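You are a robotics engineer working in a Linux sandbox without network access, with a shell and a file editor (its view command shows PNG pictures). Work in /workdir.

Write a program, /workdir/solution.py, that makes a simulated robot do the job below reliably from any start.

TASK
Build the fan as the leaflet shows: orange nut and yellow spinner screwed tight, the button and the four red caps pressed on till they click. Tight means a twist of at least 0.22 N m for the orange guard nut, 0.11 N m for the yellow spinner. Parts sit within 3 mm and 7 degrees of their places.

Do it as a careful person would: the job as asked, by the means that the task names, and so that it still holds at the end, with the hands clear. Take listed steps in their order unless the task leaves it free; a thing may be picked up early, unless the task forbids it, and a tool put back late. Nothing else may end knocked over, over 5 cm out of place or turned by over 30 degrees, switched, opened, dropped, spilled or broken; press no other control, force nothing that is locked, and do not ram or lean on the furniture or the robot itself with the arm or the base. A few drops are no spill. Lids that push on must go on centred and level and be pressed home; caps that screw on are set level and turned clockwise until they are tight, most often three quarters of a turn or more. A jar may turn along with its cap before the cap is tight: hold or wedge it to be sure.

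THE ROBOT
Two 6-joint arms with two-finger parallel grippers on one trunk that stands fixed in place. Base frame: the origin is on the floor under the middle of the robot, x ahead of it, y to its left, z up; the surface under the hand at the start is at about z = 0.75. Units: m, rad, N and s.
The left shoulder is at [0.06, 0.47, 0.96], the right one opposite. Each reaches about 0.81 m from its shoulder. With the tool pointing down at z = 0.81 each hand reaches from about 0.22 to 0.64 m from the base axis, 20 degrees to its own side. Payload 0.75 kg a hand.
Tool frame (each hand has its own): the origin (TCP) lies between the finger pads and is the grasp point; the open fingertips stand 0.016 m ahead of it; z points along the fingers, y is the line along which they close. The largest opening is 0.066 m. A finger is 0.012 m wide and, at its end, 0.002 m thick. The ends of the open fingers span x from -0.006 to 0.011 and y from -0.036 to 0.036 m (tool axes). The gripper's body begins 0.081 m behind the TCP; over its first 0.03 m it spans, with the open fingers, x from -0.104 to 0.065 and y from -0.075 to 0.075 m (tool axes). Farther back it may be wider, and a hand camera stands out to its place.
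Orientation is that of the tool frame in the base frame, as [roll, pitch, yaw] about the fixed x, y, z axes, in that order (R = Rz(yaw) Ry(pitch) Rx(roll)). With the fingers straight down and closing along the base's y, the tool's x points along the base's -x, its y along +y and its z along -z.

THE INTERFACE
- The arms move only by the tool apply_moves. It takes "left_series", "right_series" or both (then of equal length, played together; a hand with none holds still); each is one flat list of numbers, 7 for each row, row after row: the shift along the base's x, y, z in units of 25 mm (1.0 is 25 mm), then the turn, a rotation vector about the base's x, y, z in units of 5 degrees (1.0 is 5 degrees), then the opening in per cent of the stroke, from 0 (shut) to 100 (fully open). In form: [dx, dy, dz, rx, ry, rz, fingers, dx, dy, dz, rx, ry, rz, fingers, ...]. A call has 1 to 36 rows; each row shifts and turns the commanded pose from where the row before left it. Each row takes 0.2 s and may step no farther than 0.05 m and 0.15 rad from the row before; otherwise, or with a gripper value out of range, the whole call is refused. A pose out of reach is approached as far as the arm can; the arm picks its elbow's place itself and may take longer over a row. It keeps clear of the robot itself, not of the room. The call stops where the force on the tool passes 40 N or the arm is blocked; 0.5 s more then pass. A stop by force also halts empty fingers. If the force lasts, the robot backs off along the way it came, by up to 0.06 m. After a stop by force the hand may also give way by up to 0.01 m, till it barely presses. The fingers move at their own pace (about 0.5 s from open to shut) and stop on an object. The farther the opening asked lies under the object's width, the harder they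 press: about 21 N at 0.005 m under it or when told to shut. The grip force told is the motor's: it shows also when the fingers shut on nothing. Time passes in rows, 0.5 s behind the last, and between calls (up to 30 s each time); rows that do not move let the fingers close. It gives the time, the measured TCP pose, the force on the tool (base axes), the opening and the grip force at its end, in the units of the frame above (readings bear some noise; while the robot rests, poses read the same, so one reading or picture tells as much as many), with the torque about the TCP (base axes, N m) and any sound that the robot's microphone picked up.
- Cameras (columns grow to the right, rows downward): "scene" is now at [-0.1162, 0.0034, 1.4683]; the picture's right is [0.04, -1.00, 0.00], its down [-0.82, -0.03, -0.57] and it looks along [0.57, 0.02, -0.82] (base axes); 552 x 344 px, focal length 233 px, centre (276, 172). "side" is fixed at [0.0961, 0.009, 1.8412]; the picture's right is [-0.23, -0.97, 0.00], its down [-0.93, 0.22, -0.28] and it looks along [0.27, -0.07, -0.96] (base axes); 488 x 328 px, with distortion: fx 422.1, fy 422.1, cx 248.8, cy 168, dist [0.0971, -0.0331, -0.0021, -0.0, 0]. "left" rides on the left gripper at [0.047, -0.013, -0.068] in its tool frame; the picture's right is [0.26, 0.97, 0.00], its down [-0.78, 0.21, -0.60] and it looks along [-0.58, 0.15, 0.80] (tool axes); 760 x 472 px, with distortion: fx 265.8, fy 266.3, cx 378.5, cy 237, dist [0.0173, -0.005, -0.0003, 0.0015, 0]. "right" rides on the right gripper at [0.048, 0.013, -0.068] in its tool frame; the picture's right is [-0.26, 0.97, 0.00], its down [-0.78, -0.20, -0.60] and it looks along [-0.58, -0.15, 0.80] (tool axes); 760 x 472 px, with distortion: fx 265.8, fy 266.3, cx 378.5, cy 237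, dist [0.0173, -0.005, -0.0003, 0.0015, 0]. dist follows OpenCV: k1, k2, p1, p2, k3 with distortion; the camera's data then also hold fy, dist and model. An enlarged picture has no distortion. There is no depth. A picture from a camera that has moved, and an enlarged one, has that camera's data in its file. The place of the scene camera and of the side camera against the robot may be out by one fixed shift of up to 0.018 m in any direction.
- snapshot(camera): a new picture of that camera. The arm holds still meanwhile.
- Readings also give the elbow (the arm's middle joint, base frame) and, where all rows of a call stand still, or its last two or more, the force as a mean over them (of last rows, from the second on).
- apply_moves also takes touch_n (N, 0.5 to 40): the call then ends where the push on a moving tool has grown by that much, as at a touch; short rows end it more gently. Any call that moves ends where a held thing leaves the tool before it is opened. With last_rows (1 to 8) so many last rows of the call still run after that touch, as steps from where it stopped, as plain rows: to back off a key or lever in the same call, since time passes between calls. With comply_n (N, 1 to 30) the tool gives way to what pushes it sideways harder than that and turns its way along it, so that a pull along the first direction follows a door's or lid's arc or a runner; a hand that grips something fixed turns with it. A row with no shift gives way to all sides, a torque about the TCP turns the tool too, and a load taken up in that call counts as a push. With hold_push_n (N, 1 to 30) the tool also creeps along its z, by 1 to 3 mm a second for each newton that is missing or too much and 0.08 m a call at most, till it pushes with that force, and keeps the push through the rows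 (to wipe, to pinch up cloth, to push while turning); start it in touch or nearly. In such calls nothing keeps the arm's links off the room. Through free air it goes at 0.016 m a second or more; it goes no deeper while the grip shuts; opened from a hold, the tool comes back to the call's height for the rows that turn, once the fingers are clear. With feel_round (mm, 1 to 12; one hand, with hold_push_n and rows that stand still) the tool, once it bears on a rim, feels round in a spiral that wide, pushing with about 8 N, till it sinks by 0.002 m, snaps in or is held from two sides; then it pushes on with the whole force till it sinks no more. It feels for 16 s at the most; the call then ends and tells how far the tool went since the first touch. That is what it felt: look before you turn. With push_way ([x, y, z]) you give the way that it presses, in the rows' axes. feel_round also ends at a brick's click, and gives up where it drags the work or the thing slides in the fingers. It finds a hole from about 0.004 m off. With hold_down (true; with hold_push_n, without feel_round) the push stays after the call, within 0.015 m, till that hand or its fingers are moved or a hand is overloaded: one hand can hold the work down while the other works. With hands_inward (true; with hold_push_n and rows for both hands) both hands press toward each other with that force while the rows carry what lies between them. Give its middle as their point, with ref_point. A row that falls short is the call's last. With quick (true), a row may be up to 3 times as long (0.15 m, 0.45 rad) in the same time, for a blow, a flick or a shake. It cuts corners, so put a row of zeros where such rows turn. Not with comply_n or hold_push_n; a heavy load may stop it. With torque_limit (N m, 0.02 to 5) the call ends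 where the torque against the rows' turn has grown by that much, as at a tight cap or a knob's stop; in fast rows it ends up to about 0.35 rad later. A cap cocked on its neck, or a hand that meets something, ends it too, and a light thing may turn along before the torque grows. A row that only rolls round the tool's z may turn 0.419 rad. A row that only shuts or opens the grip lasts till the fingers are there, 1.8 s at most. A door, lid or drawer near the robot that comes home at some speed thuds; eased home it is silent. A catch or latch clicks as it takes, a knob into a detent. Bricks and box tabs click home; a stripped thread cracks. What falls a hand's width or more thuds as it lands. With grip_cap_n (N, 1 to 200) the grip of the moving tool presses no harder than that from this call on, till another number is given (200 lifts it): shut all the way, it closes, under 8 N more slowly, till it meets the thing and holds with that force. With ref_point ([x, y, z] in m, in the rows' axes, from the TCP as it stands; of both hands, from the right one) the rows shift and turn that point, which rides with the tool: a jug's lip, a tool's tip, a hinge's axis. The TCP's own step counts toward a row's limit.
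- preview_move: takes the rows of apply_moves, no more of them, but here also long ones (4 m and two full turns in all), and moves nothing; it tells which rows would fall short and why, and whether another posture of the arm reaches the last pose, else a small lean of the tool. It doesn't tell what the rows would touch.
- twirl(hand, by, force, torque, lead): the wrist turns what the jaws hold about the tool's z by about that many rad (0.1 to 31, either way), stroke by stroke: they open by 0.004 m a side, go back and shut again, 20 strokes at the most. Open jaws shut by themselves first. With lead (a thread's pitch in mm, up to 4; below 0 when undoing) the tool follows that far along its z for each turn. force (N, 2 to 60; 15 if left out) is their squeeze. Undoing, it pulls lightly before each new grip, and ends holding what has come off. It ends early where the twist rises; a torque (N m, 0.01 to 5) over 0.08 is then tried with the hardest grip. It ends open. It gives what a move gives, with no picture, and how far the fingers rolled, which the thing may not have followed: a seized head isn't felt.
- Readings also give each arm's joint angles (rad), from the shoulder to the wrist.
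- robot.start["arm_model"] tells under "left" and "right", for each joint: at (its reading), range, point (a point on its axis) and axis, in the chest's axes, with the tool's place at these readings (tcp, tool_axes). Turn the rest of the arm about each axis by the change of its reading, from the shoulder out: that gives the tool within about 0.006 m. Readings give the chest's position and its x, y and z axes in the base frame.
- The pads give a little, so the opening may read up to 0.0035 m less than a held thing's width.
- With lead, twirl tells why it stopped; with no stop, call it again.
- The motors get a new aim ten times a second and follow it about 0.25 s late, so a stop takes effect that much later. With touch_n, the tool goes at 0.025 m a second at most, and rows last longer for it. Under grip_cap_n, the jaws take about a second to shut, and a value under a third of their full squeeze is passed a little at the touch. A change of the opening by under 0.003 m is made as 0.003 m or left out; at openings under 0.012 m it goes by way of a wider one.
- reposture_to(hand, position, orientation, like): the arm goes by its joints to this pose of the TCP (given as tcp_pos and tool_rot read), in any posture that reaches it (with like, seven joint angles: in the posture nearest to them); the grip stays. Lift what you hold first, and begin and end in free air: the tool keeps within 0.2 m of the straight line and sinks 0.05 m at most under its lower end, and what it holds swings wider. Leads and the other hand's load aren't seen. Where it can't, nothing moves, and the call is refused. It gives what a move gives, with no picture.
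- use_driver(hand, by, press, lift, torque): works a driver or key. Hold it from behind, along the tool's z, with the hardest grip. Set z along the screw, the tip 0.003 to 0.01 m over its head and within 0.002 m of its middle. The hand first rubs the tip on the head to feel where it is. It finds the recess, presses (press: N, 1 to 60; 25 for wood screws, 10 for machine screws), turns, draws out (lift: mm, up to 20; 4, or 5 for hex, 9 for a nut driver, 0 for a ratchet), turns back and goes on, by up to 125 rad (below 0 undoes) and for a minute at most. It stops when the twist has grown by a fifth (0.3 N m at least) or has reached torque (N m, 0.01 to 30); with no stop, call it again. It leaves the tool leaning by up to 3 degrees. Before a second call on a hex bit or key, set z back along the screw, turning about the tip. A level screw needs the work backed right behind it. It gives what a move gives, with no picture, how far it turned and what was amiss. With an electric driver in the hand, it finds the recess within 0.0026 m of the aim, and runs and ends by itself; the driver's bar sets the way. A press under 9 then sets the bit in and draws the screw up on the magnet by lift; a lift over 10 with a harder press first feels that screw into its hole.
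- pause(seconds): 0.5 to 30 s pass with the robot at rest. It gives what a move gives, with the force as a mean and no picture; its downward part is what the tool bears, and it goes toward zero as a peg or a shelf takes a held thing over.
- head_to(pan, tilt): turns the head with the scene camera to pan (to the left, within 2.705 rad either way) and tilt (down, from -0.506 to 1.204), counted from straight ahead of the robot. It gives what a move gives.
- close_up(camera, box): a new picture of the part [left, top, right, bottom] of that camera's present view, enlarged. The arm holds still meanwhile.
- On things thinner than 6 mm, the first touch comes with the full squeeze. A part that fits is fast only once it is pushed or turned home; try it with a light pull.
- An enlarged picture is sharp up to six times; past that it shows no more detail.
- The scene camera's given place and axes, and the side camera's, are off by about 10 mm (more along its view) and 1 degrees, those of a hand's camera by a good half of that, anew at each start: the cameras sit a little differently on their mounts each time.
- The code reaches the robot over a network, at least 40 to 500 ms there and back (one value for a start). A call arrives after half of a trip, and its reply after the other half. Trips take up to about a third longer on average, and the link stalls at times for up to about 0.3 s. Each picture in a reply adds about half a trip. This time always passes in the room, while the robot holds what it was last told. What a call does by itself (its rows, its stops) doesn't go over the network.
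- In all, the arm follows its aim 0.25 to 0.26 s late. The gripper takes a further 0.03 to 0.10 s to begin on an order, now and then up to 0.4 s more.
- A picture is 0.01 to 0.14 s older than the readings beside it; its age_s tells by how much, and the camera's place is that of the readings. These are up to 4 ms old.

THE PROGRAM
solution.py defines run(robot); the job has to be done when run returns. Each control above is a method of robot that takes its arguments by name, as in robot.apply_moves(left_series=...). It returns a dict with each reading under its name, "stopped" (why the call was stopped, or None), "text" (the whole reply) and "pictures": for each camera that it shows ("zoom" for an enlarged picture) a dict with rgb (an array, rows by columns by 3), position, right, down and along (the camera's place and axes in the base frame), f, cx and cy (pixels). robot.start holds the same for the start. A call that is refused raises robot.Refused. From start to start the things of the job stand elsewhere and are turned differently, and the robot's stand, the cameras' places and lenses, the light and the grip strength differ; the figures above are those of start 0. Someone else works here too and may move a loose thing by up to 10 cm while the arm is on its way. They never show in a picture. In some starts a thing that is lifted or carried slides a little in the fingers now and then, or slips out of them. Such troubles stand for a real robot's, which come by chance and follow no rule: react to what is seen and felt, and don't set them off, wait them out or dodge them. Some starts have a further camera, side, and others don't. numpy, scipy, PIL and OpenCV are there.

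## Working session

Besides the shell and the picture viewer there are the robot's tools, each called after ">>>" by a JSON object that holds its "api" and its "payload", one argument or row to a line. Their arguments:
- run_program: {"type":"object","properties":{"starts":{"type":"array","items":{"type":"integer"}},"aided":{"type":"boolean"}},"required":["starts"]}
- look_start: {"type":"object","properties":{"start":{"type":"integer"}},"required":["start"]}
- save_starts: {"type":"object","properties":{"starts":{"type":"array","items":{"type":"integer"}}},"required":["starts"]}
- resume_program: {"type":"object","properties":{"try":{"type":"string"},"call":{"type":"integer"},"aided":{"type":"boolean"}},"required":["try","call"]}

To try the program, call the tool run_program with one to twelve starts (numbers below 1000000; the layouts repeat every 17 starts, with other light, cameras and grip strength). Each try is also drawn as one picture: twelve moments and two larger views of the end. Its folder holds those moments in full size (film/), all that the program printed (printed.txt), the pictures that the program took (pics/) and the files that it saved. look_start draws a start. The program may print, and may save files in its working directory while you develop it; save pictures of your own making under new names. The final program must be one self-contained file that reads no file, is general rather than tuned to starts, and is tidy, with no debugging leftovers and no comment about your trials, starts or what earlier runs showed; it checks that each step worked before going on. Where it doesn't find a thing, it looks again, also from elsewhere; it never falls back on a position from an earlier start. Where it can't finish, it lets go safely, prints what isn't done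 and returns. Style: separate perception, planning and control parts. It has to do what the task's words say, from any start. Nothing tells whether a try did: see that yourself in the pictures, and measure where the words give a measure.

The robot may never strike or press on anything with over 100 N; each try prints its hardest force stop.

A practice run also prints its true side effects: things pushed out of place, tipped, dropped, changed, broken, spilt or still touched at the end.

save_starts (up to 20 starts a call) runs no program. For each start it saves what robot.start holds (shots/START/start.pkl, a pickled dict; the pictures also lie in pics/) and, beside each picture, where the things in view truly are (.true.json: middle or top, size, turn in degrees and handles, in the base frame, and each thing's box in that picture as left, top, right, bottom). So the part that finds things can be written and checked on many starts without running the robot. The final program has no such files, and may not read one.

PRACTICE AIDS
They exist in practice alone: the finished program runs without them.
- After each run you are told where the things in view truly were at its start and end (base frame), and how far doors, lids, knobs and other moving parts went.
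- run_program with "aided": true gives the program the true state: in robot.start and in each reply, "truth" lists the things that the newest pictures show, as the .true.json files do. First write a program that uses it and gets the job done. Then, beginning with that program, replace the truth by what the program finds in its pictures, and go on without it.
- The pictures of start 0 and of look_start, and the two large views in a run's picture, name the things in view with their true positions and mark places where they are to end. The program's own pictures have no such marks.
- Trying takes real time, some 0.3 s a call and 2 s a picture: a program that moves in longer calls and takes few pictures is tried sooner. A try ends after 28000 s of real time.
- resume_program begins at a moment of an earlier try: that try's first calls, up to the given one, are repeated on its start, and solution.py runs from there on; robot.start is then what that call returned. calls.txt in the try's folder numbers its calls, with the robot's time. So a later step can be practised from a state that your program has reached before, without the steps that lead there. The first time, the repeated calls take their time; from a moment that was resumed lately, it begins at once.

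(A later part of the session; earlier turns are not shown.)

```bash
cd /workdir; ls; ls src dev runs | head -100; wc -l src/* dev/h0.py dev/p1.py
```

```text
dev
pics
runs
shots
solution.py
src
start0
tmp
dev:
cal16.py
ctl0.py
e1.py
e10.py
e2.py
e3.py
e4.py
e5.py
e6.py
e7.py
e8.py
e9.py
geo.py
geo1.py
geo2.py
geo3.py
geo4.py
geo5.py
geo6.py
h0.py
h0x.py
kin1.py
kin_old.py
lay.py
lib0.py
mk0.py
mont.py
off.py
p1.py
t1.py
t2.py
v1.py
v2.py
v3.py

runs:
002_start11
003_start0
004_start0
005_start0
006_start0
007_start0
008_start16
011_start16
011_start3
012_start16
013_start16
014_start16
014_start3
015_start16
016_start16
017_start16

src:
a_geometry.py
b_mesh.py
c_shapes.py
d_vision.py
e_kin.py
h_arm.py
   99 src/a_geometry.py
   67 src/b_mesh.py
   99 src/c_shapes.py
  217 src/d_vision.py
   65 src/e_kin.py
  134 src/h_arm.py
   66 dev/h0.py
   20 dev/p1.py
  767 total
```

```bash
cd /workdir; cat src/a_geometry.py src/b_mesh.py src/c_shapes.py
```

```text
"""Builds the desk fan as its leaflet shows.

The file has four parts: geometry and part shapes, perception, planning and control.
Lengths are in metres and angles in radians; a pose is a 4 x 4 matrix.
"""
import itertools
from dataclasses import dataclass, field

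import cv2
import numpy as np
from scipy.optimize import least_squares
from scipy.spatial.transform import Rotation

# ======================================================================================
# Geometry
# ======================================================================================

MM = 1e-3
DEG = np.pi / 180
UP = np.array([0.0, 0.0, 1.0])


def unit(v):
    v = np.asarray(v, float)
    return v / np.maximum(np.linalg.norm(v, axis=-1, keepdims=True), 1e-12)


def length(v):
    return float(np.linalg.norm(v))


def wrap(angle, period=2 * np.pi):
    return (angle + period / 2) % period - period / 2


def heading(v):
    return float(np.arctan2(v[1], v[0]))


def level(angle):
    """The horizontal unit vector with this heading."""
    return np.array([np.cos(angle), np.sin(angle), 0.0])


def rot(vector):
    return cv2.Rodrigues(np.asarray(vector, float))[0]


def rotvec(matrix):
    return Rotation.from_matrix(matrix[:3, :3]).as_rotvec()


def rot_z(angle):
    return rot(UP * angle)


def rot_between(a, b):
    """The smallest rotation that takes the direction a to the direction b."""
    axis = np.cross(a, b)
    return rot(unit(axis) * np.arctan2(length(axis), np.dot(a, b)))


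def angle_between(a, b):
    return float(np.arctan2(length(np.cross(a, b)), np.dot(a, b)))


def pose(position=(0, 0, 0), rotation=None):
    t = np.eye(4)
    t[:3, 3] = position
    if rotation is not None:
        t[:3, :3] = rotation
    return t


def inverse(t):
    return pose(-t[:3, :3].T @ t[:3, 3], t[:3, :3].T)


def apply(t, points):
    return np.asarray(points) @ t[:3, :3].T + t[:3, 3]


def nudged(t, step):
    """The pose shifted by step[:3] and turned about its own origin by step[3:], in the outer frame."""
    return pose(t[:3, 3] + step[:3], rot(step[3:]) @ t[:3, :3])


def shifted(t, shift):
    return pose(t[:3, 3] + shift, t[:3, :3])


def difference(a, b):
    """The step that nudges the pose b to the pose a."""
    return np.r_[a[:3, 3] - b[:3, 3], rotvec(a[:3, :3] @ b[:3, :3].T)]


def tilt_of(t):
    return angle_between(t[:3, 2], UP)

# ======================================================================================
# Part shapes
# ======================================================================================

GREEN, BLUE, RED, ORANGE, YELLOW, DARK, CREAM, STEEL, FINGER, HIDDEN = range(10)
BACKDROP = -1


class Mesh:
    """A painted surface of flat four-sided faces, with the edges that the faces share."""

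    def __init__(self, *lofts):
        points, faces, paints, edges = [], [], [], []
        for rings, paint in lofts:
            first_point, first_face = sum(map(len, points)), sum(map(len, faces))
            bands, sides = len(rings) - 1, rings.shape[1]
            p = first_point + np.arange((bands + 1) * sides).reshape(bands + 1, sides)
            f = first_face + np.arange(bands * sides).reshape(bands, sides)
            p_next, f_before = np.roll(p, -1, 1), np.roll(f, 1, 1)
            points.append(rings.reshape(-1, 3))
            faces.append(np.stack([p[:-1], p_next[:-1], p_next[1:], p[1:]], -1).reshape(-1, 4))
            paints.append(np.repeat(np.broadcast_to(paint, bands), sides))
            edges.append(np.stack([p[:-1], p[1:], f_before, f], -1).reshape(-1, 4))
            edges.append(np.stack([p[1:-1], p_next[1:-1], f[1:], f[:-1]], -1).reshape(-1, 4))
            if np.allclose(rings[0], rings[-1]):
                edges.append(np.stack([p[0], p_next[0], f[0], f[-1]], -1))
        self.points, self.faces = np.vstack(points), np.vstack(faces)
        self.paints, edges = np.concatenate(paints), np.vstack(edges)
        # An edge is (start, end, the face on its left seen from outside, the face on its right).
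        self.edges = edges[np.linalg.norm(self.points[edges[:, 0]] - self.points[edges[:, 1]], axis=1) > 1e-7]
        quads = self.points[self.faces]
        self.normals = unit(np.cross(quads[:, 2] - quads[:, 0], quads[:, 3] - quads[:, 1]))
        self.centres = quads.mean(1)


def circle(radius, sides):
    angles = np.arange(sides) * 2 * np.pi / sides
    return radius * np.stack([np.cos(angles), np.sin(angles)], -1)


def square(half, sides):
    """A square drawn with as many points as circle() uses; sides is a multiple of eight."""
    points = circle(1, sides)
    return half * points / np.abs(points).max(1, keepdims=True)


def loft(sections, paint, place=None):
    """Joins (outline, height) sections given in millimetres, from the underside outwards and up."""
    rings = np.array([np.c_[outline, np.full(len(outline), z)] for outline, z in sections]) * MM
    return (rings if place is None else apply(place, rings)), paint


def lathe(profile, paint, sides=32, place=None):
    """A solid of revolution from (radius, height) pairs in millimetres."""
    return loft([(circle(r, sides), z) for r, z in profile], paint, place)


def prism(sections, paint, place=None):
    """A loft that is closed at both ends."""
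    (low, z0), (high, z1) = sections[0], sections[-1]
    ends = [(np.broadcast_to(np.mean(o, 0), np.shape(o)), np.mean(z)) for o, z in ((low, z0), (high, z1))]
    return loft([ends[0], *sections, ends[1]], paint, place)


def ring(inner, outer, low, high):
    return [(inner, low), (outer, low), (outer, high), (inner, high), (inner, low)]

# Every part's own frame has its origin in the middle of its underside and z up its axis.
# The foot's origin lies under the shaft, with x towards the toe.
PIN_ANGLES = np.pi / 4 + np.arange(4) * np.pi / 2
PIN_CIRCLE = 99 * MM
PEG = np.array([100, 0, 20]) * MM


def on_pin_circle(angle):
    return pose(level(angle) * PIN_CIRCLE, rot_z(angle))


def foot_mesh():
    half = np.array([(125.1, 0), (124.6, 17.9), (119.6, 31.4), (109.5, 41.7), (96.1, 46.5), (40.1, 55.2),
                     (-8, 62.7), (-21.8, 61.3), (-38.3, 55.5), (-53.6, 42.5), (-63.7, 24.5), (-66.6, 0)])
    plate = np.vstack([half, half[-2:0:-1] * [1, -1]])
    inset = plate + 1.5 * unit(np.roll(plate, -1, 0) - np.roll(plate, 1, 0))[:, ::-1] * [-1, 1]
    key = square(14.8, 8)[1::2]
    lofts = [prism([(inset, 2), (plate, 5), (plate, 17.8), (inset, 20.3)], CREAM),
             lathe([(0, 30), (28, 30), (36.1, 42), (36.1, 93), (34.1, 95), (0, 95)], CREAM),
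             prism([(key, 95), (key, 97.5)], DARK),
             lathe([(13.5, 97.5), (13.5, 112.5), (5.9, 112.5), (5.9, 117), (2.95, 117), (2.95, 155), (2, 156),
                    (0, 156)], [CREAM] * 2 + [STEEL] * 5, 24),
             lathe([(2.9, 20), (2.9, 29.6), (2.3, 30.2), (0, 30.2)], DARK, 16, pose(PEG * [1, 1, 0]))]
    bracket = np.vstack([circle(15.7, 16)[:9], [(-19, -43), (19, -43)]])
    for angle in (0, np.pi):
        place = pose(63 * MM * UP, rot_z(angle) @ rot([np.pi / 2, 0, 0]))
        lofts.append(prism([(bracket, 37.5), (bracket, 43.6)], CREAM, place))
        lofts.append(lathe([(8.5, 43.6), (8.5, 49.4), (7, 50.9), (0, 50.9)], GREEN, 24, place))
    return Mesh(*lofts)


def rear_guard_mesh():
    hole, hub = square(15.55, 48), circle(37.05, 48)
    lug = np.vstack([np.roll(circle(8.9, 24), 6, 0)[:13], [(-13, 8.9), (-13, -8.9)]])
    lofts = [lathe(ring(82.95, 88, 33.8, 42.1), GREEN, 96),
             loft([(hole, 0), (hub, 0), (hub, 3.1), (hole, 3.1), (hole, 0)], GREEN)]
    for angle in PIN_ANGLES:
        lofts.append(prism([(lug, 37.4), (lug, 42)], GREEN, on_pin_circle(angle)))
        lofts.append(lathe([(2.95, 42), (2.95, 54.2), (2.35, 54.8), (0, 54.8)], GREEN, 16, on_pin_circle(angle)))
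    return Mesh(*lofts)


def front_guard_mesh():
    bridge = np.array([(-14, -6.1), (-6, -6.1), (-6, 6.1), (-14, 6.1)])
    lofts = [lathe(ring(83.05, 88, 0, 6), GREEN, 96),
             lathe([(0, 41), (20, 41), (20, 53.5), (18, 55.8), (13.1, 55.8), (0, 56)], [GREEN] * 4 + [CREAM])]
    for angle in PIN_ANGLES:
        lofts.append(lathe(ring(3.65, 9, 0, 3.9), GREEN, 24, on_pin_circle(angle)))
        lofts.append(prism([(bridge, 0), (bridge, 3.9)], GREEN, on_pin_circle(angle)))
    return Mesh(*lofts)


def propeller_mesh():
    blade = np.array([(13.4, -5.3, 5.7), (39.9, -17.9, 4.1), (47.5, -20.6, 3.9), (55, -20.7, 4), (62.3, -16.9, 4.7),
                      (68.2, -8.3, 6), (71.3, 4.5, 7.8), (70.4, 18.4, 9.8), (63.9, 32.9, 12.1), (54.4, 42.1, 14.2),
                      (46.4, 44.8, 15.4), (39, 42, 16.6), (27.5, 21.3, 15.7), (21.1, 13.4, 15), (11.3, 4.8, 14.4)])
    sections = [(blade[:, :2], blade[:, 2] - 0.6), (blade[:, :2], blade[:, 2])]
    return Mesh(lathe(ring(3.35, 16.1, 0, 28), BLUE),
                *(prism(sections, BLUE, pose(rotation=rot_z(k * np.pi / 2))) for k in range(4)))


def knob_mesh(radius, shoulder, crown, height, paint):
    """A round cap with a bevelled top and a blind hole underneath; the crown is (radius, height)."""
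    return Mesh(lathe([(0, 1), (3.3, 1), (3.3, 0), (radius, 0), (radius, shoulder), crown, (0, height)],
                      [HIDDEN] * 2 + [paint] * 4))


def finger_mesh(opening):
    """Both fingers in the tool frame. Only their slim ends are modelled closely enough to be fitted."""
    sections = [(-70, -24, 26, 9, 52), (-38, -21, 24, 5, 46), (-24, -16, 16.4, 3.9, 19.7), (16, -1.4, 8.6, -0.1, 1.6)]
    lofts = []
    for side in (1, -1):
        outlines = [((np.array([(x1, y0), (x1, y1), (x0, y1), (x0, y0)]) + [0, opening / MM / 2]) * [1, side], z)
                    for z, x0, x1, y0, y1 in sections]
        lofts.append(prism([(outline[::side], z) for outline, z in outlines], [HIDDEN] * 3 + [FINGER] * 2))
    return Mesh(*lofts)


@dataclass(frozen=True, eq=False)
class Kind:
    name: str
    mesh: Mesh
    paint: int
    radius: float           # of the circle that holds the whole part
    height: float
    period: float           # the turn about its axis after which it looks the same; 0 for round parts


FOOT = Kind("foot", foot_mesh(), CREAM, 126 * MM, 156 * MM, 2 * np.pi)
REAR = Kind("rear guard", rear_guard_mesh(), GREEN, 108 * MM, 55 * MM, np.pi / 2)
FRONT = Kind("front guard", front_guard_mesh(), GREEN, 108 * MM, 56 * MM, np.pi / 2)
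PROPELLER = Kind("propeller", propeller_mesh(), BLUE, 73 * MM, 28 * MM, np.pi / 2)
NUT = Kind("nut", Mesh(lathe([(14, 0), (23.85, 0), (23.85, 13.2), (22.5, 14.1), (14, 14.1), (14, 0)], ORANGE, 48)),
           ORANGE, 24 * MM, 14 * MM, 0)
SPINNER = Kind("spinner", knob_mesh(13.47, 16.2, (10.75, 19.7), 21, YELLOW), YELLOW, 13.5 * MM, 21 * MM, 0)
BUTTON = Kind("button", knob_mesh(10.95, 14.7, (10.2, 16.5), 17, DARK), DARK, 11 * MM, 17 * MM, 0)
CAP = Kind("cap", knob_mesh(7.98, 15.85, (7.25, 17.45), 18, RED), RED, 8 * MM, 18 * MM, 0)
```

```bash
cd /workdir; cat src/d_vision.py src/e_kin.py
```

```text
# ======================================================================================
# Perception: pictures, paints and the fitting of shapes to edges
# ======================================================================================

MAT_COLOUR = np.array([85.0, 95.0, 103.0])


class View:
    """A picture as a pinhole camera took it. Camera axes: x right, y down, z along the view."""

    def __init__(self, picture, gains=1.0):
        self.f, self.centre = picture["f"], np.array([picture["cx"], picture["cy"]]) - 0.5
        rgb = picture["rgb"]
        if "dist" in picture:
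            lens = np.array([[self.f, 0, self.centre[0]], [0, picture["fy"], self.centre[1]], [0, 0, 1]])
            pinhole = lens.copy()
            pinhole[1, 1] = self.f
            maps = cv2.initUndistortRectifyMap(lens, np.asarray(picture["dist"], float), None, pinhole,
                                               rgb.shape[1::-1], cv2.CV_32F)
            rgb = cv2.remap(rgb, *maps, cv2.INTER_CUBIC, borderMode=cv2.BORDER_REPLICATE)
        self.rgb = (rgb * gains).astype(np.float32)
        self.size = np.array(rgb.shape[1::-1])
        axes = np.stack([picture["right"], picture["down"], picture["along"]], 1)
        self.told = pose(picture["position"], Rotation.from_matrix(axes).as_matrix())

    def project(self, points):
        return points[..., :2] / np.maximum(points[..., 2:], 1e-4) * self.f + self.centre

    def rays(self, pixels):
        flat = (np.asarray(pixels, float) - self.centre) / self.f
        return np.concatenate([flat, np.ones_like(flat[..., :1])], -1)

    def inside(self, pixels, margin=0):
        return ((pixels >= margin) & (pixels <= self.size - 1 - margin)).all(-1)

    def colours(self, pixels):
        """The colours at a two-dimensional array of pixels."""
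        return cv2.remap(self.rgb, pixels.astype(np.float32), None, cv2.INTER_LINEAR,
                         borderMode=cv2.BORDER_REPLICATE)


def likeness(rgb, paint):
    """How much white-balanced colours look like a paint, from 0 to 1."""
    logs = np.log(rgb + 10)
    u, v = logs[..., 0] - logs[..., 1], logs[..., 2] - logs[..., 1]
    if paint == GREEN:
        score = np.minimum((-u - 0.08) / 0.35, (0.04 - v) / 0.2)
    elif paint == BLUE:
        score = np.minimum((-u - 0.18) / 0.3, (v + 0.08) / 0.12)
    elif paint == RED:
        score = np.minimum((u - 0.28) / 0.4, (v + 0.6) / 0.25)
    elif paint == ORANGE:
        score = np.minimum((u - 0.3) / 0.17, (-v - 0.35) / 0.3)
    elif paint == YELLOW:
        score = np.minimum((-v - 0.45) / 0.35, (0.48 - u) / 0.12)
    elif paint == CREAM:
        light = rgb.mean(-1)
        score = np.maximum((light - 110) / 60, np.minimum((u - v + 0.1) / 0.18, (light - 40) / 30))
        score = np.minimum(score, (0.36 - np.hypot(u - 0.03, v + 0.05)) / 0.12)
    else:
        score = np.minimum((92 - rgb.max(-1)) / 45, (0.45 - np.hypot(u, v)) / 0.2)
    return np.clip(score, 0, 1)


def first_hits(rays, bodies):
    """The depth and paint of what each ray meets first among (mesh, pose in the camera) bodies."""
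    depth, paint = np.full(len(rays), np.inf), np.full(len(rays), BACKDROP)
    rays32 = rays.astype(np.float32)
    for mesh, place in bodies:
        eye = inverse(place)[:3, 3]
        facing = np.flatnonzero(np.sum((eye - mesh.centres) * mesh.normals, 1) > 0)
        quads = apply(place, mesh.points)[mesh.faces[facing]]
        walls = unit(np.cross(quads, np.roll(quads, -1, 1))).astype(np.float32)
        within = rays32 @ walls[:, 0].T <= 1e-6
        for k in (1, 2, 3):
            within &= rays32 @ walls[:, k].T <= 1e-6
        r, q = np.nonzero(within)
        normals = mesh.normals[facing[q]] @ place[:3, :3].T
        reach = np.sum(normals * quads[q, 0], 1) / np.minimum(np.sum(normals * rays[r], 1), -1e-9)
        reach[reach <= 0] = np.inf
        np.minimum.at(depth, r, reach)
        nearest = np.isfinite(reach) & (reach == depth[r])
        paint[r[nearest]] = mesh.paints[facing[q[nearest]]]
    return depth, paint


@dataclass
class Outline:
    """Points on the visible paint borders of a shape in one view."""
    view: View
    edges: np.ndarray       # the mesh edge of each point, running with the shape on its left
    along: np.ndarray       # where on that edge, from 0 to 1
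    inner: np.ndarray       # the paint on the shape's side
    outer: np.ndarray       # the paint beyond

    def locate(self, mesh, place):
        """The points in the camera frame, their pixels and the outward normals in the picture."""
        start, end = (apply(place, mesh.points[self.edges[:, k]]) for k in (0, 1))
        points = start + self.along[:, None] * (end - start)
        pixels = self.view.project(points)
        way = unit(self.view.project(points + 1e-4 * unit(end - start)) - pixels)
        return points, pixels, np.stack([-way[:, 1], way[:, 0]], 1)

    def only(self, keep):
        return Outline(self.view, self.edges[keep], self.along[keep], self.inner[keep], self.outer[keep])


def outline_of(view, mesh, place, others=(), most=500, gap=2.0):
    """Samples the borders of a shape that should show in a view, given the other bodies there."""
    eye = inverse(place)[:3, 3]
    facing = np.sum((eye - mesh.centres) * mesh.normals, 1) > 0
    edges = np.vstack([mesh.edges, mesh.edges[:, [1, 0, 3, 2]]])
    left, right = mesh.paints[edges[:, 2]], mesh.paints[edges[:, 3]]
    edges = edges[facing[edges[:, 2]] & (left != HIDDEN) & (~facing[edges[:, 3]] | (left < right))]
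    ends = apply(place, mesh.points)[edges[:, :2]]
    pixels = view.project(ends)
    near = (ends[..., 2].min(1) > 0.01) & (pixels.max(1) > 0).all(1) & (pixels.min(1) < view.size).all(1)
    edges, spans = edges[near], np.linalg.norm(pixels[near, 1] - pixels[near, 0], axis=1)
    total = np.r_[0, np.cumsum(spans)]
    marks = np.arange(0.5, total[-1], max(2.0, total[-1] / most))
    which = np.searchsorted(total, marks, side="right") - 1
    inner = mesh.paints[edges[which, 2]]
    outline = Outline(view, edges[which], (marks - total[which]) / spans[which], inner, inner)
    points, pixels, normals = outline.locate(mesh, place)
    probes = np.vstack([pixels - 0.3 * normals, pixels + gap * normals])
    depth, paint = (a.reshape(2, -1) for a in first_hits(view.rays(probes), [(mesh, place), *others]))
    outline.outer = paint[1]
    clear = (depth > points[:, 2] - 2 * MM).all(0) & (paint[0] == inner)
    return outline.only(clear & (paint[1] != inner) & (paint[1] < FINGER) & view.inside(pixels, 3))


def find_edges(outline, pixels, normals, reach):
    """Searches across an outline; gives each edge's offset in pixels and how clear it is."""
    steps = np.arange(-reach - 5, reach + 6)
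    line = pixels[:, None] + steps[None, :, None] * normals[:, None]
    side = (normals[:, ::-1] * [1, -1])[:, None]
    rgb = sum(outline.view.colours(line + k * side) for k in (-1.2, 0, 1.2)) / 3
    belongs = np.zeros(rgb.shape[:2])
    for inner, outer in set(zip(outline.inner, outline.outer)):
        rows = (outline.inner == inner) & (outline.outer == outer)
        if inner in (DARK, FINGER) and outer in (BACKDROP, CREAM):
            belongs[rows] = -np.log(rgb[rows].max(-1) + 10) / 0.5
        elif inner == STEEL:
            belongs[rows] = 0 if outer == BACKDROP else 1 - likeness(rgb[rows], outer)
        elif inner == CREAM and outer not in (BACKDROP, STEEL):
            belongs[rows] = 1 - likeness(rgb[rows], outer)
        else:
            belongs[rows] = likeness(rgb[rows], inner)
    mean = (belongs[:, :-1] + belongs[:, 1:]) / 2
    fall = np.minimum(mean[:, 2:-7] - mean[:, 7:-2], 1) * outline.view.inside(line[:, 5:-5], 3)
    change = np.linalg.norm(rgb[:, 2:] - rgb[:, :-2], axis=2)
    near = steps[5:-5] / (reach + 1)
    best = np.argmax(fall * (1 - 0.5 * near ** 2) * np.sqrt(change[:, 4:-4]), 1)
    rows = np.arange(len(best))[:, None]
    window = best[:, None] + 5 + np.arange(-3, 4)
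    contrast = rgb[rows[:, 0], window[:, -1]] - rgb[rows[:, 0], window[:, 0]]
    slope = np.einsum("nkc,nc->nk", rgb[rows, window + 1] - rgb[rows, window - 1], unit(contrast))
    slope = np.maximum(slope - 0.3 * slope.max(1, keepdims=True), 0) + 1e-6
    offset = np.sum(slope * steps[window], 1) / slope.sum(1)
    return offset, np.clip((fall[rows[:, 0], best] - 0.2) / 0.4, 0, 1)


@dataclass
class Fit:
    """A shape's pose in the camera frame, and how well the pictures bear it out."""
    place: np.ndarray
    cover: np.ndarray       # the covariance of a step that nudges the pose
    share: float            # the share of the expected outline that was found in place
    count: int              # the number of outline points found in place


def spread(shift, tilt, turn=None, axis=UP):
    """A pose covariance from standard deviations: of the place, and of turns across and about an axis."""
    along = np.outer(axis, axis)
    cover = np.zeros((6, 6))
    cover[:3, :3] = np.eye(3) * shift ** 2
    cover[3:, 3:] = (np.eye(3) - along) * tilt ** 2 + along * (tilt if turn is None else turn) ** 2
    return cover


def edge_terms(outline, mesh, place, targets):
    """How far an outline lies from its edges, the slope of that, and its noise, all in pixels."""
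    points, pixels, normals = outline.locate(mesh, place)
    scale = outline.view.f / points[:, 2]
    way = np.c_[normals, -np.sum(normals * points[:, :2], 1) / points[:, 2]] * scale[:, None]
    slope = np.c_[way, np.cross(points - place[:3, 3], way)]
    return np.sum((targets - pixels) * normals, 1), slope, np.hypot(0.35, 0.07 * MM * scale)


def fit_shape(views, mesh, guess, cover, others=(), reach=4 * MM, start=None):
    """Fits a shape to the edges in views taken from one place; the guess and its covariance are the prior."""
    prior, place = np.linalg.inv(cover), guess if start is None else start
    normal, share, count = prior, 0.0, 0
    reaches = [reach, reach] + [reach / 2 ** k for k in range(1, 6) if reach / 2 ** k > 0.6 * MM] + [0.6 * MM] * 2
    for reach in reaches:
        found = []
        for view in views:
            outline = outline_of(view, mesh, place, others)
            if len(outline.edges) > 5:
                points, pixels, normals = outline.locate(mesh, place)
                span = int(np.clip(reach * view.f / np.median(points[:, 2]), 2, 70))
                offset, clear = find_edges(outline, pixels, normals, span)
                found.append((outline, pixels + offset[:, None] * normals, clear, np.full(len(clear), span)))
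        if not found:
            return Fit(place, cover, 0.0, 0)
        clear, spans = (np.concatenate([f[k] for f in found]) for k in (2, 3))
        for narrowing in (1.0, 0.6, 0.35, 0.2, 0.2):
            terms = [edge_terms(outline, mesh, place, targets) for outline, targets, _, _ in found]
            miss, slope, noise = (np.concatenate(t) for t in zip(*terms))
            width = np.maximum(1.5 * noise, spans * narrowing * 0.5)
            weight = clear / (1 + (miss / width) ** 2) ** 2 / noise ** 2 * min(1, 120 / len(miss))
            normal = slope.T @ (slope * weight[:, None]) + prior
            place = nudged(place, np.linalg.solve(normal, slope.T @ (weight * miss) + prior @ difference(guess, place)))
        good = (clear > 0.3) & (np.abs(miss) < 3 * noise)
        share, count = float(good.mean()), int(good.sum())
    return Fit(place, np.linalg.inv(normal), share, count)

# ======================================================================================
# Kinematics
# ======================================================================================

DOWN = np.diag([-1.0, 1.0, -1.0])


def rot_y(angle):
    return rot([0, angle, 0])


def facing(yaw, tilt=0.0):
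    """A tool rotation: fingers down and leaning by tilt towards the heading yaw, closing across it."""
    return rot_z(yaw) @ rot_y(-tilt) @ DOWN


class Chain:
    """One arm: waist, shoulder, elbow and a three-axis wrist. With all joints at zero it points up."""
    MOVING = [0, 1, 3, 4, 5, 6]

    def __init__(self, start, side):
        model = start["arm_model"][side]
        chest = pose(start["chest position"], np.array(start["chest axes"]).T)
        _, self.shoulder, elbow, _, wrist, _ = apply(chest, np.array(model["point"])[self.MOVING])
        self.limits = np.array(model["range"])[self.MOVING]
        self.upper, self.fore = length(elbow - self.shoulder), length(wrist - elbow)
        self.hand = length(apply(chest, model["tcp"]) - wrist)
        out = level(heading(wrist - self.shoulder))
        self.crank = np.arctan2((elbow - self.shoulder) @ out, elbow[2] - self.shoulder[2]) - model["at"][1]

    def joints(self, q):
        """The places of the elbow and the wrist."""
        out = level(q[0])
        elbow = self.shoulder + self.upper * (np.sin(q[1] + self.crank) * out + np.cos(q[1] + self.crank) * UP)
        return elbow, elbow + self.fore * (np.sin(q[1] + q[2]) * out + np.cos(q[1] + q[2]) * UP)

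    def forward(self, q):
        rotation = rot_z(q[0]) @ rot_y(q[1] + q[2]) @ rot_z(q[3]) @ rot_y(q[4]) @ rot_z(q[5])
        return pose(self.joints(q)[1] + self.hand * rotation[:, 2], rotation)

    def spare(self, tool):
        """How much farther the arm could stretch than this tool pose asks."""
        return self.upper + self.fore - length(tool[:3, 3] - self.hand * tool[:3, 2] - self.shoulder)

    def solve(self, tool):
        """The joint angles for a tool pose, elbow up; a pose out of reach gives the stretched arm."""
        to_wrist = tool[:3, 3] - self.hand * tool[:3, 2] - self.shoulder
        waist = heading(to_wrist)
        bend = np.arccos(np.clip((to_wrist @ to_wrist - self.upper ** 2 - self.fore ** 2)
                                 / (2 * self.upper * self.fore), -1, 1))
        lean = (np.arctan2(length(to_wrist[:2]), to_wrist[2])
                - np.arctan2(self.fore * np.sin(bend), self.upper + self.fore * np.cos(bend)))
        w = (rot_z(waist) @ rot_y(lean + bend)).T @ tool[:3, :3]
        return np.array([waist, lean - self.crank, bend + self.crank, np.arctan2(w[1, 2], w[0, 2]),
                         np.arccos(np.clip(w[2, 2], -1, 1)), np.arctan2(w[2, 1], -w[2, 0])])

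    def reaches(self, tool, spare=8 * MM):
        """Whether the pose lies within reach, clear of the joints' limits and of a straight wrist."""
        if self.spare(tool) < spare:
            return False
        q = self.solve(tool)
        return bool((q > self.limits[:, 0] + 0.08).all() and (q < self.limits[:, 1] - 0.08).all()
                    and q[4] > 0.3 and abs(q[3]) < 1.3)
```

```bash
cd /workdir; cat src/h_arm.py dev/h0.py dev/p1.py dev/mk0.py
```

```text
# ======================================================================================
# Control: the arms
# ======================================================================================

FULL_OPENING = 66 * MM
SLACK = np.array([5, 11, 5, 3.5, 3, 5]) * 1e-3      # how far friction lets each joint trail its aim
ROW_UNITS = np.repeat([25 * MM, 5 * DEG], 3)
MOST_ROWS = 36


class Setback(Exception):
    """A step did not go as planned; the caller may look again and retry."""


class Arm:
    """Moves one hand. Poses given to it and by it are true ones: the readings with their errors taken out."""

    def __init__(self, link, side):
        self.link, self.side = link, side
        self.chain = Chain(link.readings, side)
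        self.offsets = np.zeros(6)          # true less read joint angles
        self.lead = np.zeros(6)             # by how much each joint's aim is thought to be ahead of it
        self.fingers = link.readings[side + "_opening"]

    def reading(self, name):
        return self.link.readings[f"{self.side}_{name}"]

    @property
    def read_tool(self):
        return pose(self.reading("tcp_pos"), Rotation.from_euler("xyz", self.reading("tool_rot")).as_matrix())

    @property
    def angles(self):
        return self.chain.solve(self.read_tool) + self.offsets

    @property
    def tool(self):
        return self.chain.forward(self.angles)

    @property
    def opening(self):
        return self.reading("opening")

    def send(self, steps, **options):
        """Plays steps of the aimed pose, one to a row, and gives the reply."""
        percent = float(np.clip(100 * self.fingers / FULL_OPENING, 0, 100))
        series = [float(x) for step in steps for x in (*(step / ROW_UNITS), percent)]
        return self.link.call("apply_moves", **{self.side + "_series": series}, **options)

    def follow(self, path, **options):
        """Runs through joint angles, one set to a row, leading each joint by its friction."""
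        for first in range(0, len(path), MOST_ROWS):
            previous, lead = self.angles, self.lead
            aims = [previous + lead]
            for angles in path[first:first + MOST_ROWS]:
                lead = np.clip(lead + angles - previous, -SLACK, SLACK)
                aims.append(angles + lead)
                previous = angles
            poses = [self.chain.forward(aim - self.offsets) for aim in aims]
            reply = self.send([difference(b, a) for a, b in zip(poses, poses[1:])], **options)
            self.lead = lead
            if reply["stopped"] or "out of reach" in reply["text"]:
                self.lead = np.zeros(6)
                if "touch_n" in options or "torque_limit" in options:
                    return reply
                raise Setback(f"the {self.side} arm stopped: {reply['stopped'] or 'out of reach'}")
        return reply

    def rows_for(self, start, end, speed):
        """How many rows a move between joint angles needs at a speed, 1 being the briskest."""
        step = difference(self.chain.forward(end), self.chain.forward(start))
        turn = np.abs(end - start)
        return int(np.ceil(max(length(step[:3]) / 0.03, turn[:3].max() / 0.06, turn[3:].max() / 0.1,
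                               length(step[3:]) / 0.11, 1e-3) / speed))

    def line(self, start, target, speed):
        """Joint angles along a straight line from joint angles to a pose."""
        tool = self.chain.forward(start)
        step, count = difference(target, tool), self.rows_for(start, self.chain.solve(target), speed)
        return [self.chain.solve(nudged(tool, step * k / count)) for k in range(1, count + 1)]

    def arc(self, start, target, speed):
        """Joint angles that change evenly from joint angles to those of a pose."""
        end = self.chain.solve(target)
        count = self.rows_for(start, end, speed) + 1
        while True:
            shares = np.interp(np.arange(count + 1), [0, 1, max(count - 1, 1), count], [0, 0.5, count - 1.5, count - 1])
            path = start + np.outer(shares / shares[-1], end - start)
            poses = [self.chain.forward(q) for q in path]
            if all(length(difference(a, b)[3:]) < 0.125 for a, b in zip(poses, poses[1:])):
                return list(path[1:])
            count += 2

    def move(self, target, speed=0.5, **options):
        return self.follow(self.line(self.angles, target, speed), **options)

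    def nudge(self, step, **options):
        """Shifts the aimed pose by a small step, whatever the hand has reached."""
        before = self.angles
        asked = self.chain.solve(nudged(self.tool, step)) - before
        count = int(np.ceil(max(length(step[:3]) / 0.01, length(step[3:]) / 0.05, 1e-3)))
        reply = self.send([step / count] * count, **options)
        self.lead = np.clip(self.lead + asked - (self.angles - before), -SLACK, SLACK)
        return reply

    def settle(self, target, sideways=0.6 * MM, upright=2 * MM, turn=0.5 * DEG, point=np.zeros(3), tries=10):
        """Creeps to a pose until a point that rides with the tool is where it should be."""
        for _ in range(tries):
            tool = self.tool
            miss, twist = apply(target, point) - apply(tool, point), difference(target, tool)[3:]
            if length(miss[:2]) < sideways and abs(miss[2]) < upright and length(twist) < turn:
                return True
            twist = 0.7 * twist * (length(twist) > 0.7 * turn)
            self.nudge(np.r_[miss * [0.9, 0.9, 0.7] - np.cross(twist, tool[:3, :3] @ point), twist])
        return False

    def set_fingers(self, opening, **options):
        self.fingers = opening
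        return self.send([np.zeros(6)] * 2, **options)


class Link:
    """Passes calls to the robot and keeps its newest readings."""

    def __init__(self, robot):
        self.robot, self.readings = robot, robot.start

    def call(self, name, **arguments):
        reply = getattr(self.robot, name)(**arguments)
        if "left_tcp_pos" in reply:
            self.readings = reply
        return reply


import pickle,re
np.set_printoptions(precision=1, suppress=True, linewidth=200)
CAL={'left':(np.array([0.69,0.06,-0.11,-1.6,0.33,-1.18])*DEG,np.r_[np.array([-7.7,6.4,0.85])*MM,np.array([0.35,-0.44,0.2])*DEG]),
     'right':(np.array([0.11,0.42,-0.59,-0.44,0.93,0.70])*DEG,np.r_[np.array([0.5,-1.2,1.4])*MM,np.array([-0.06,-0.07,0.05])*DEG])}
GAINS=@GAINS@
class DLink(Link):
    def __init__(s,robot): super().__init__(robot); s.log=[]
    def call(s,name,**k):
        r=super().call(name,**k); s.log.append((name,k,r)); return r
    def save(s): pickle.dump((s.robot.start,s.log),open('log.pkl','wb'))
def extra(r):
    return ' / '.join(l for l in r['text'].split('\n') if not re.match(r'(time_s|left_|right_|chest|head|(left|right) joints)',l))
def rep(tag,a,r=None):
    T=a.tool; print(tag,len(a.link.log),T[:3,3]*1000,'o%.0f g%.0f'%(a.opening*1000,a.reading('finger_force')),a.reading('ft_force'),a.reading('torque'),extra(r) if r else '')
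def setup(robot):
    link=DLink(robot); arms=[]
    for h in ('left','right'):
        a=Arm(link,h); a.offsets=CAL[h][0]; a.M0=inverse(a.read_tool)@View(robot.start['pictures'][h]).told if h in robot.start.get('pictures',{}) else NOM[h]; a.mount=nudged(a.M0,CAL[h][1]); arms.append(a)
    return link,*arms
NOM={k:np.array(v) for k,v in @NOM@.items()}
def box_for(P,size):
    u=378.5+265.8*P[0]/P[2]; w=237+265.8*P[1]/P[2]; h=min(max(265.8*size/P[2]/2,40),235); W=h*760/472
    u=np.clip(u,W,760-W); w=np.clip(w,h,472-h)
    return [int(u-W),int(w-h),int(u+W),int(w+h)]
def shoot(a,P=None,size=None):
    if P is None: return View(a.link.call('snapshot',camera=a.side)['pictures'][a.side],np.array(GAINS[a.side]))
    return View(a.link.call('close_up',camera=a.side,box=box_for(apply(inverse(a.tool@a.mount),P),size))['pictures']['zoom'],np.array(GAINS[a.side]))
def locate(a,views,kind,W,shift=3*MM,tilt=.02,turn=.05,others=(),reach=4*MM,tag=''):
    C=a.tool@a.mount; g=inverse(C)@W
    oth=[(finger_mesh(a.opening),inverse(a.mount))]+[(k.mesh,inverse(C)@w) for k,w in others]
    f=fit_shape(views,kind.mesh,g,spread(shift,tilt,turn if kind.period else 1e-4,g[:3,2]),oth,reach); W2=C@f.place; H=inverse(a.tool)@W2
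    print('  ',tag,kind.name,'%.2f/%d'%(f.share,f.count),W2[:3,3]*1000,'ax',W2[:2,2]/DEG,'yaw %.1f'%(heading(W2[:3,0])/DEG),'hand',H[:3,3]*1000,H[:2,2]/DEG)
    return W2
def tips(P,R): return pose(np.array(P)-R@np.array([3.6,0,16])*MM,R)
def go(a,T,speed=1): a.follow(a.arc(a.angles,T,speed))
def up(T,h): return shifted(T,UP*h)
def descend(a,T,h,step=4*MM,point=np.zeros(3)):
    for k in np.arange(h-step,-1e-6,-step) if h>0 else []:
        G=up(T,k); a.nudge(np.r_[apply(G,point)-apply(a.tool,point),0,0,0])
def pick(a,kind,W,R,z,width,size=.06):
    G=tips(W[:3,3]+UP*z,R); a.fingers=min(.066,width+.03)
    go(a,up(G,.07)); a.move(up(G,.04)); W=locate(a,[shoot(a,W[:3,3]+UP*kind.height/2,size)],kind,W)
    G=tips(W[:3,3]+UP*z,R); a.move(up(G,.008)); a.settle(G,upright=1*MM); rep('at',a); a.set_fingers(0); rep('shut',a); H=inverse(a.tool)@W
    a.move(up(G,.05)); W=locate(a,[shoot(a,(a.tool@H)[:3,3]+UP*kind.height/2,size)],kind,a.tool@H,tilt=.1); return inverse(a.tool)@W
def put(a,kind,H,W,width):
    G=W@inverse(H); go(a,up(G,.06)); a.move(up(G,.008)); a.settle(G,upright=1*MM,sideways=2*MM,turn=.02); rep('put',a); a.set_fingers(min(.066,width+.02)); a.move(up(G,.06))

def held(a,views,kind,H,slack=1.0,others=()):
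    g=inverse(a.mount)@H; Rm=a.mount[:3,:3].T; C=a.tool@a.mount
    sd=np.r_[np.array([2,.4,2])*MM*slack,np.array([1,4,2 if kind.period else .01])*DEG*slack]
    if kind in (REAR,): sd=np.r_[np.array([5,2,8])*MM,np.array([6,6,3])*DEG]
    B=np.kron(np.eye(2),Rm); cov=B@np.diag(sd**2)@B.T
    f=fit_shape(views,kind.mesh,g,cov,[(finger_mesh(a.opening),inverse(a.mount))]+[(k.mesh,inverse(C)@w) for k,w in others],(3 if kind is not REAR else 10)*MM*slack); H=a.mount@f.place
    print('   held',kind.name,'%.2f/%d'%(f.share,f.count),H[:3,3]*1000,H[:2,2]/DEG); return H
def seat(S,H,yaw,period=0):
    G=S@inverse(H); d=wrap(yaw-heading(np.cross(G[:3,1],UP)))
    if period: d=round(d/period)*period
    return S@pose(rotation=rot_z(d))@inverse(H)
def pick(a,kind,W,R,z,width,size=.06,gap=.016):
    G=tips(W[:3,3]+UP*z,R); a.fingers=min(.066,width+gap)
    go(a,up(G,.07)); a.move(up(G,.04)); W=locate(a,[shoot(a,W[:3,3]+UP*kind.height/2,size)],kind,W,tilt=.003)
    G=tips(W[:3,3]+UP*z,R); a.move(up(G,.02)); a.settle(up(G,.016),turn=.015,upright=3*MM); descend(a,G,.016); rep('at',a); a.set_fingers(0); rep('shut',a); H=inverse(a.tool)@W; H[1,3]=0
    a.move(up(G,.05)); return held(a,[shoot(a,(a.tool@H)[:3,3]+UP*kind.height/2,size)],kind,H)
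def put(a,kind,H,W,width,yaw):
    G=seat(W,H,yaw); go(a,up(G,.06)); a.move(up(G,.008)); descend(a,G,.008); rep('put',a); a.set_fingers(min(.066,width+.02)); a.move(up(G,.06))
def miss(a,pt,S): return (apply(a.tool,pt)-S[:3,3])*1000
def run(robot):
    link,L,R=setup(robot)
    try:
        go(L,pose([0.3,0.33,1.05],DOWN)); go(R,pose([0.33,-0.1,0.98],facing(1.0)))
        H=pick(R,CAP,pose([.313,.028,.757]),facing(1.0),5*MM,.016)
        put(R,CAP,H,pose([.33,-.33,.757]),.016,.5)
        H=pick(R,BUTTON,pose([.328,-.014,.757]),facing(0.3),5*MM,.022)
        F=pose([.486,.0105,.757],rot_z(np.pi)); S=pose(apply(F,PEG))
        G=seat(S,H,1.4); go(R,up(G,.05)); R.move(up(G,.02)); R.settle(up(G,.016),turn=.015)
        v=[shoot(R),shoot(R,S[:3,3]+UP*.018,.06)]
        H=held(R,v[1:],BUTTON,H,.5); B=R.tool@H
        F=locate(R,v,FOOT,F,others=[(BUTTON,B)],tilt=.005); S=pose(apply(F,PEG)); G=seat(S,H,1.4); pt=H[:3,3]
        R.settle(up(G,.016),point=pt,turn=.015); rep('hover',R); print('miss',miss(R,pt,S))
        for k in (14,12,10,8,6,4):
            R.nudge(np.r_[S[:3,3]+UP*k*MM-apply(R.tool,pt),0,0,0]); print('miss',miss(R,pt,S),R.reading('ft_force'))
        for f in (5,10,15,22):
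            r=R.send([np.zeros(6)]*8,hold_push_n=f); rep('push%d'%f,R,r); print('miss',miss(R,pt,S))
        held(R,[shoot(R,S[:3,3]+UP*.01,.06)],BUTTON,H)
        R.lead*=0; R.set_fingers(.05); R.move(up(G,.05)); v=[shoot(R),shoot(R,S[:3,3]+UP*.01,.06)]; B=locate(R,v[1:],BUTTON,S,tilt=.003); F=locate(R,v,FOOT,F,others=[(BUTTON,B)],tilt=.005); print((inverse(F)@B)[:3,3]*1000)
    finally: link.save()
exec(open('/workdir/dev/cal16.py').read())
st0=pickle.load(open('runs/008_start16/log.pkl','rb'))[0]
G={k:v.round(3).tolist() for k,v in mat_gains(st0,[.445,.01]).items()}
N={h:(inverse(readpose(st0,h))@View(st0['pictures'][h]).told).tolist() for h in ('left','right')}
s=open('dev/h0.py').read().replace('@GAINS@',repr(G)).replace('@NOM@',repr(N))
open('dev/h0x.py','w').write(s); print(G)
```

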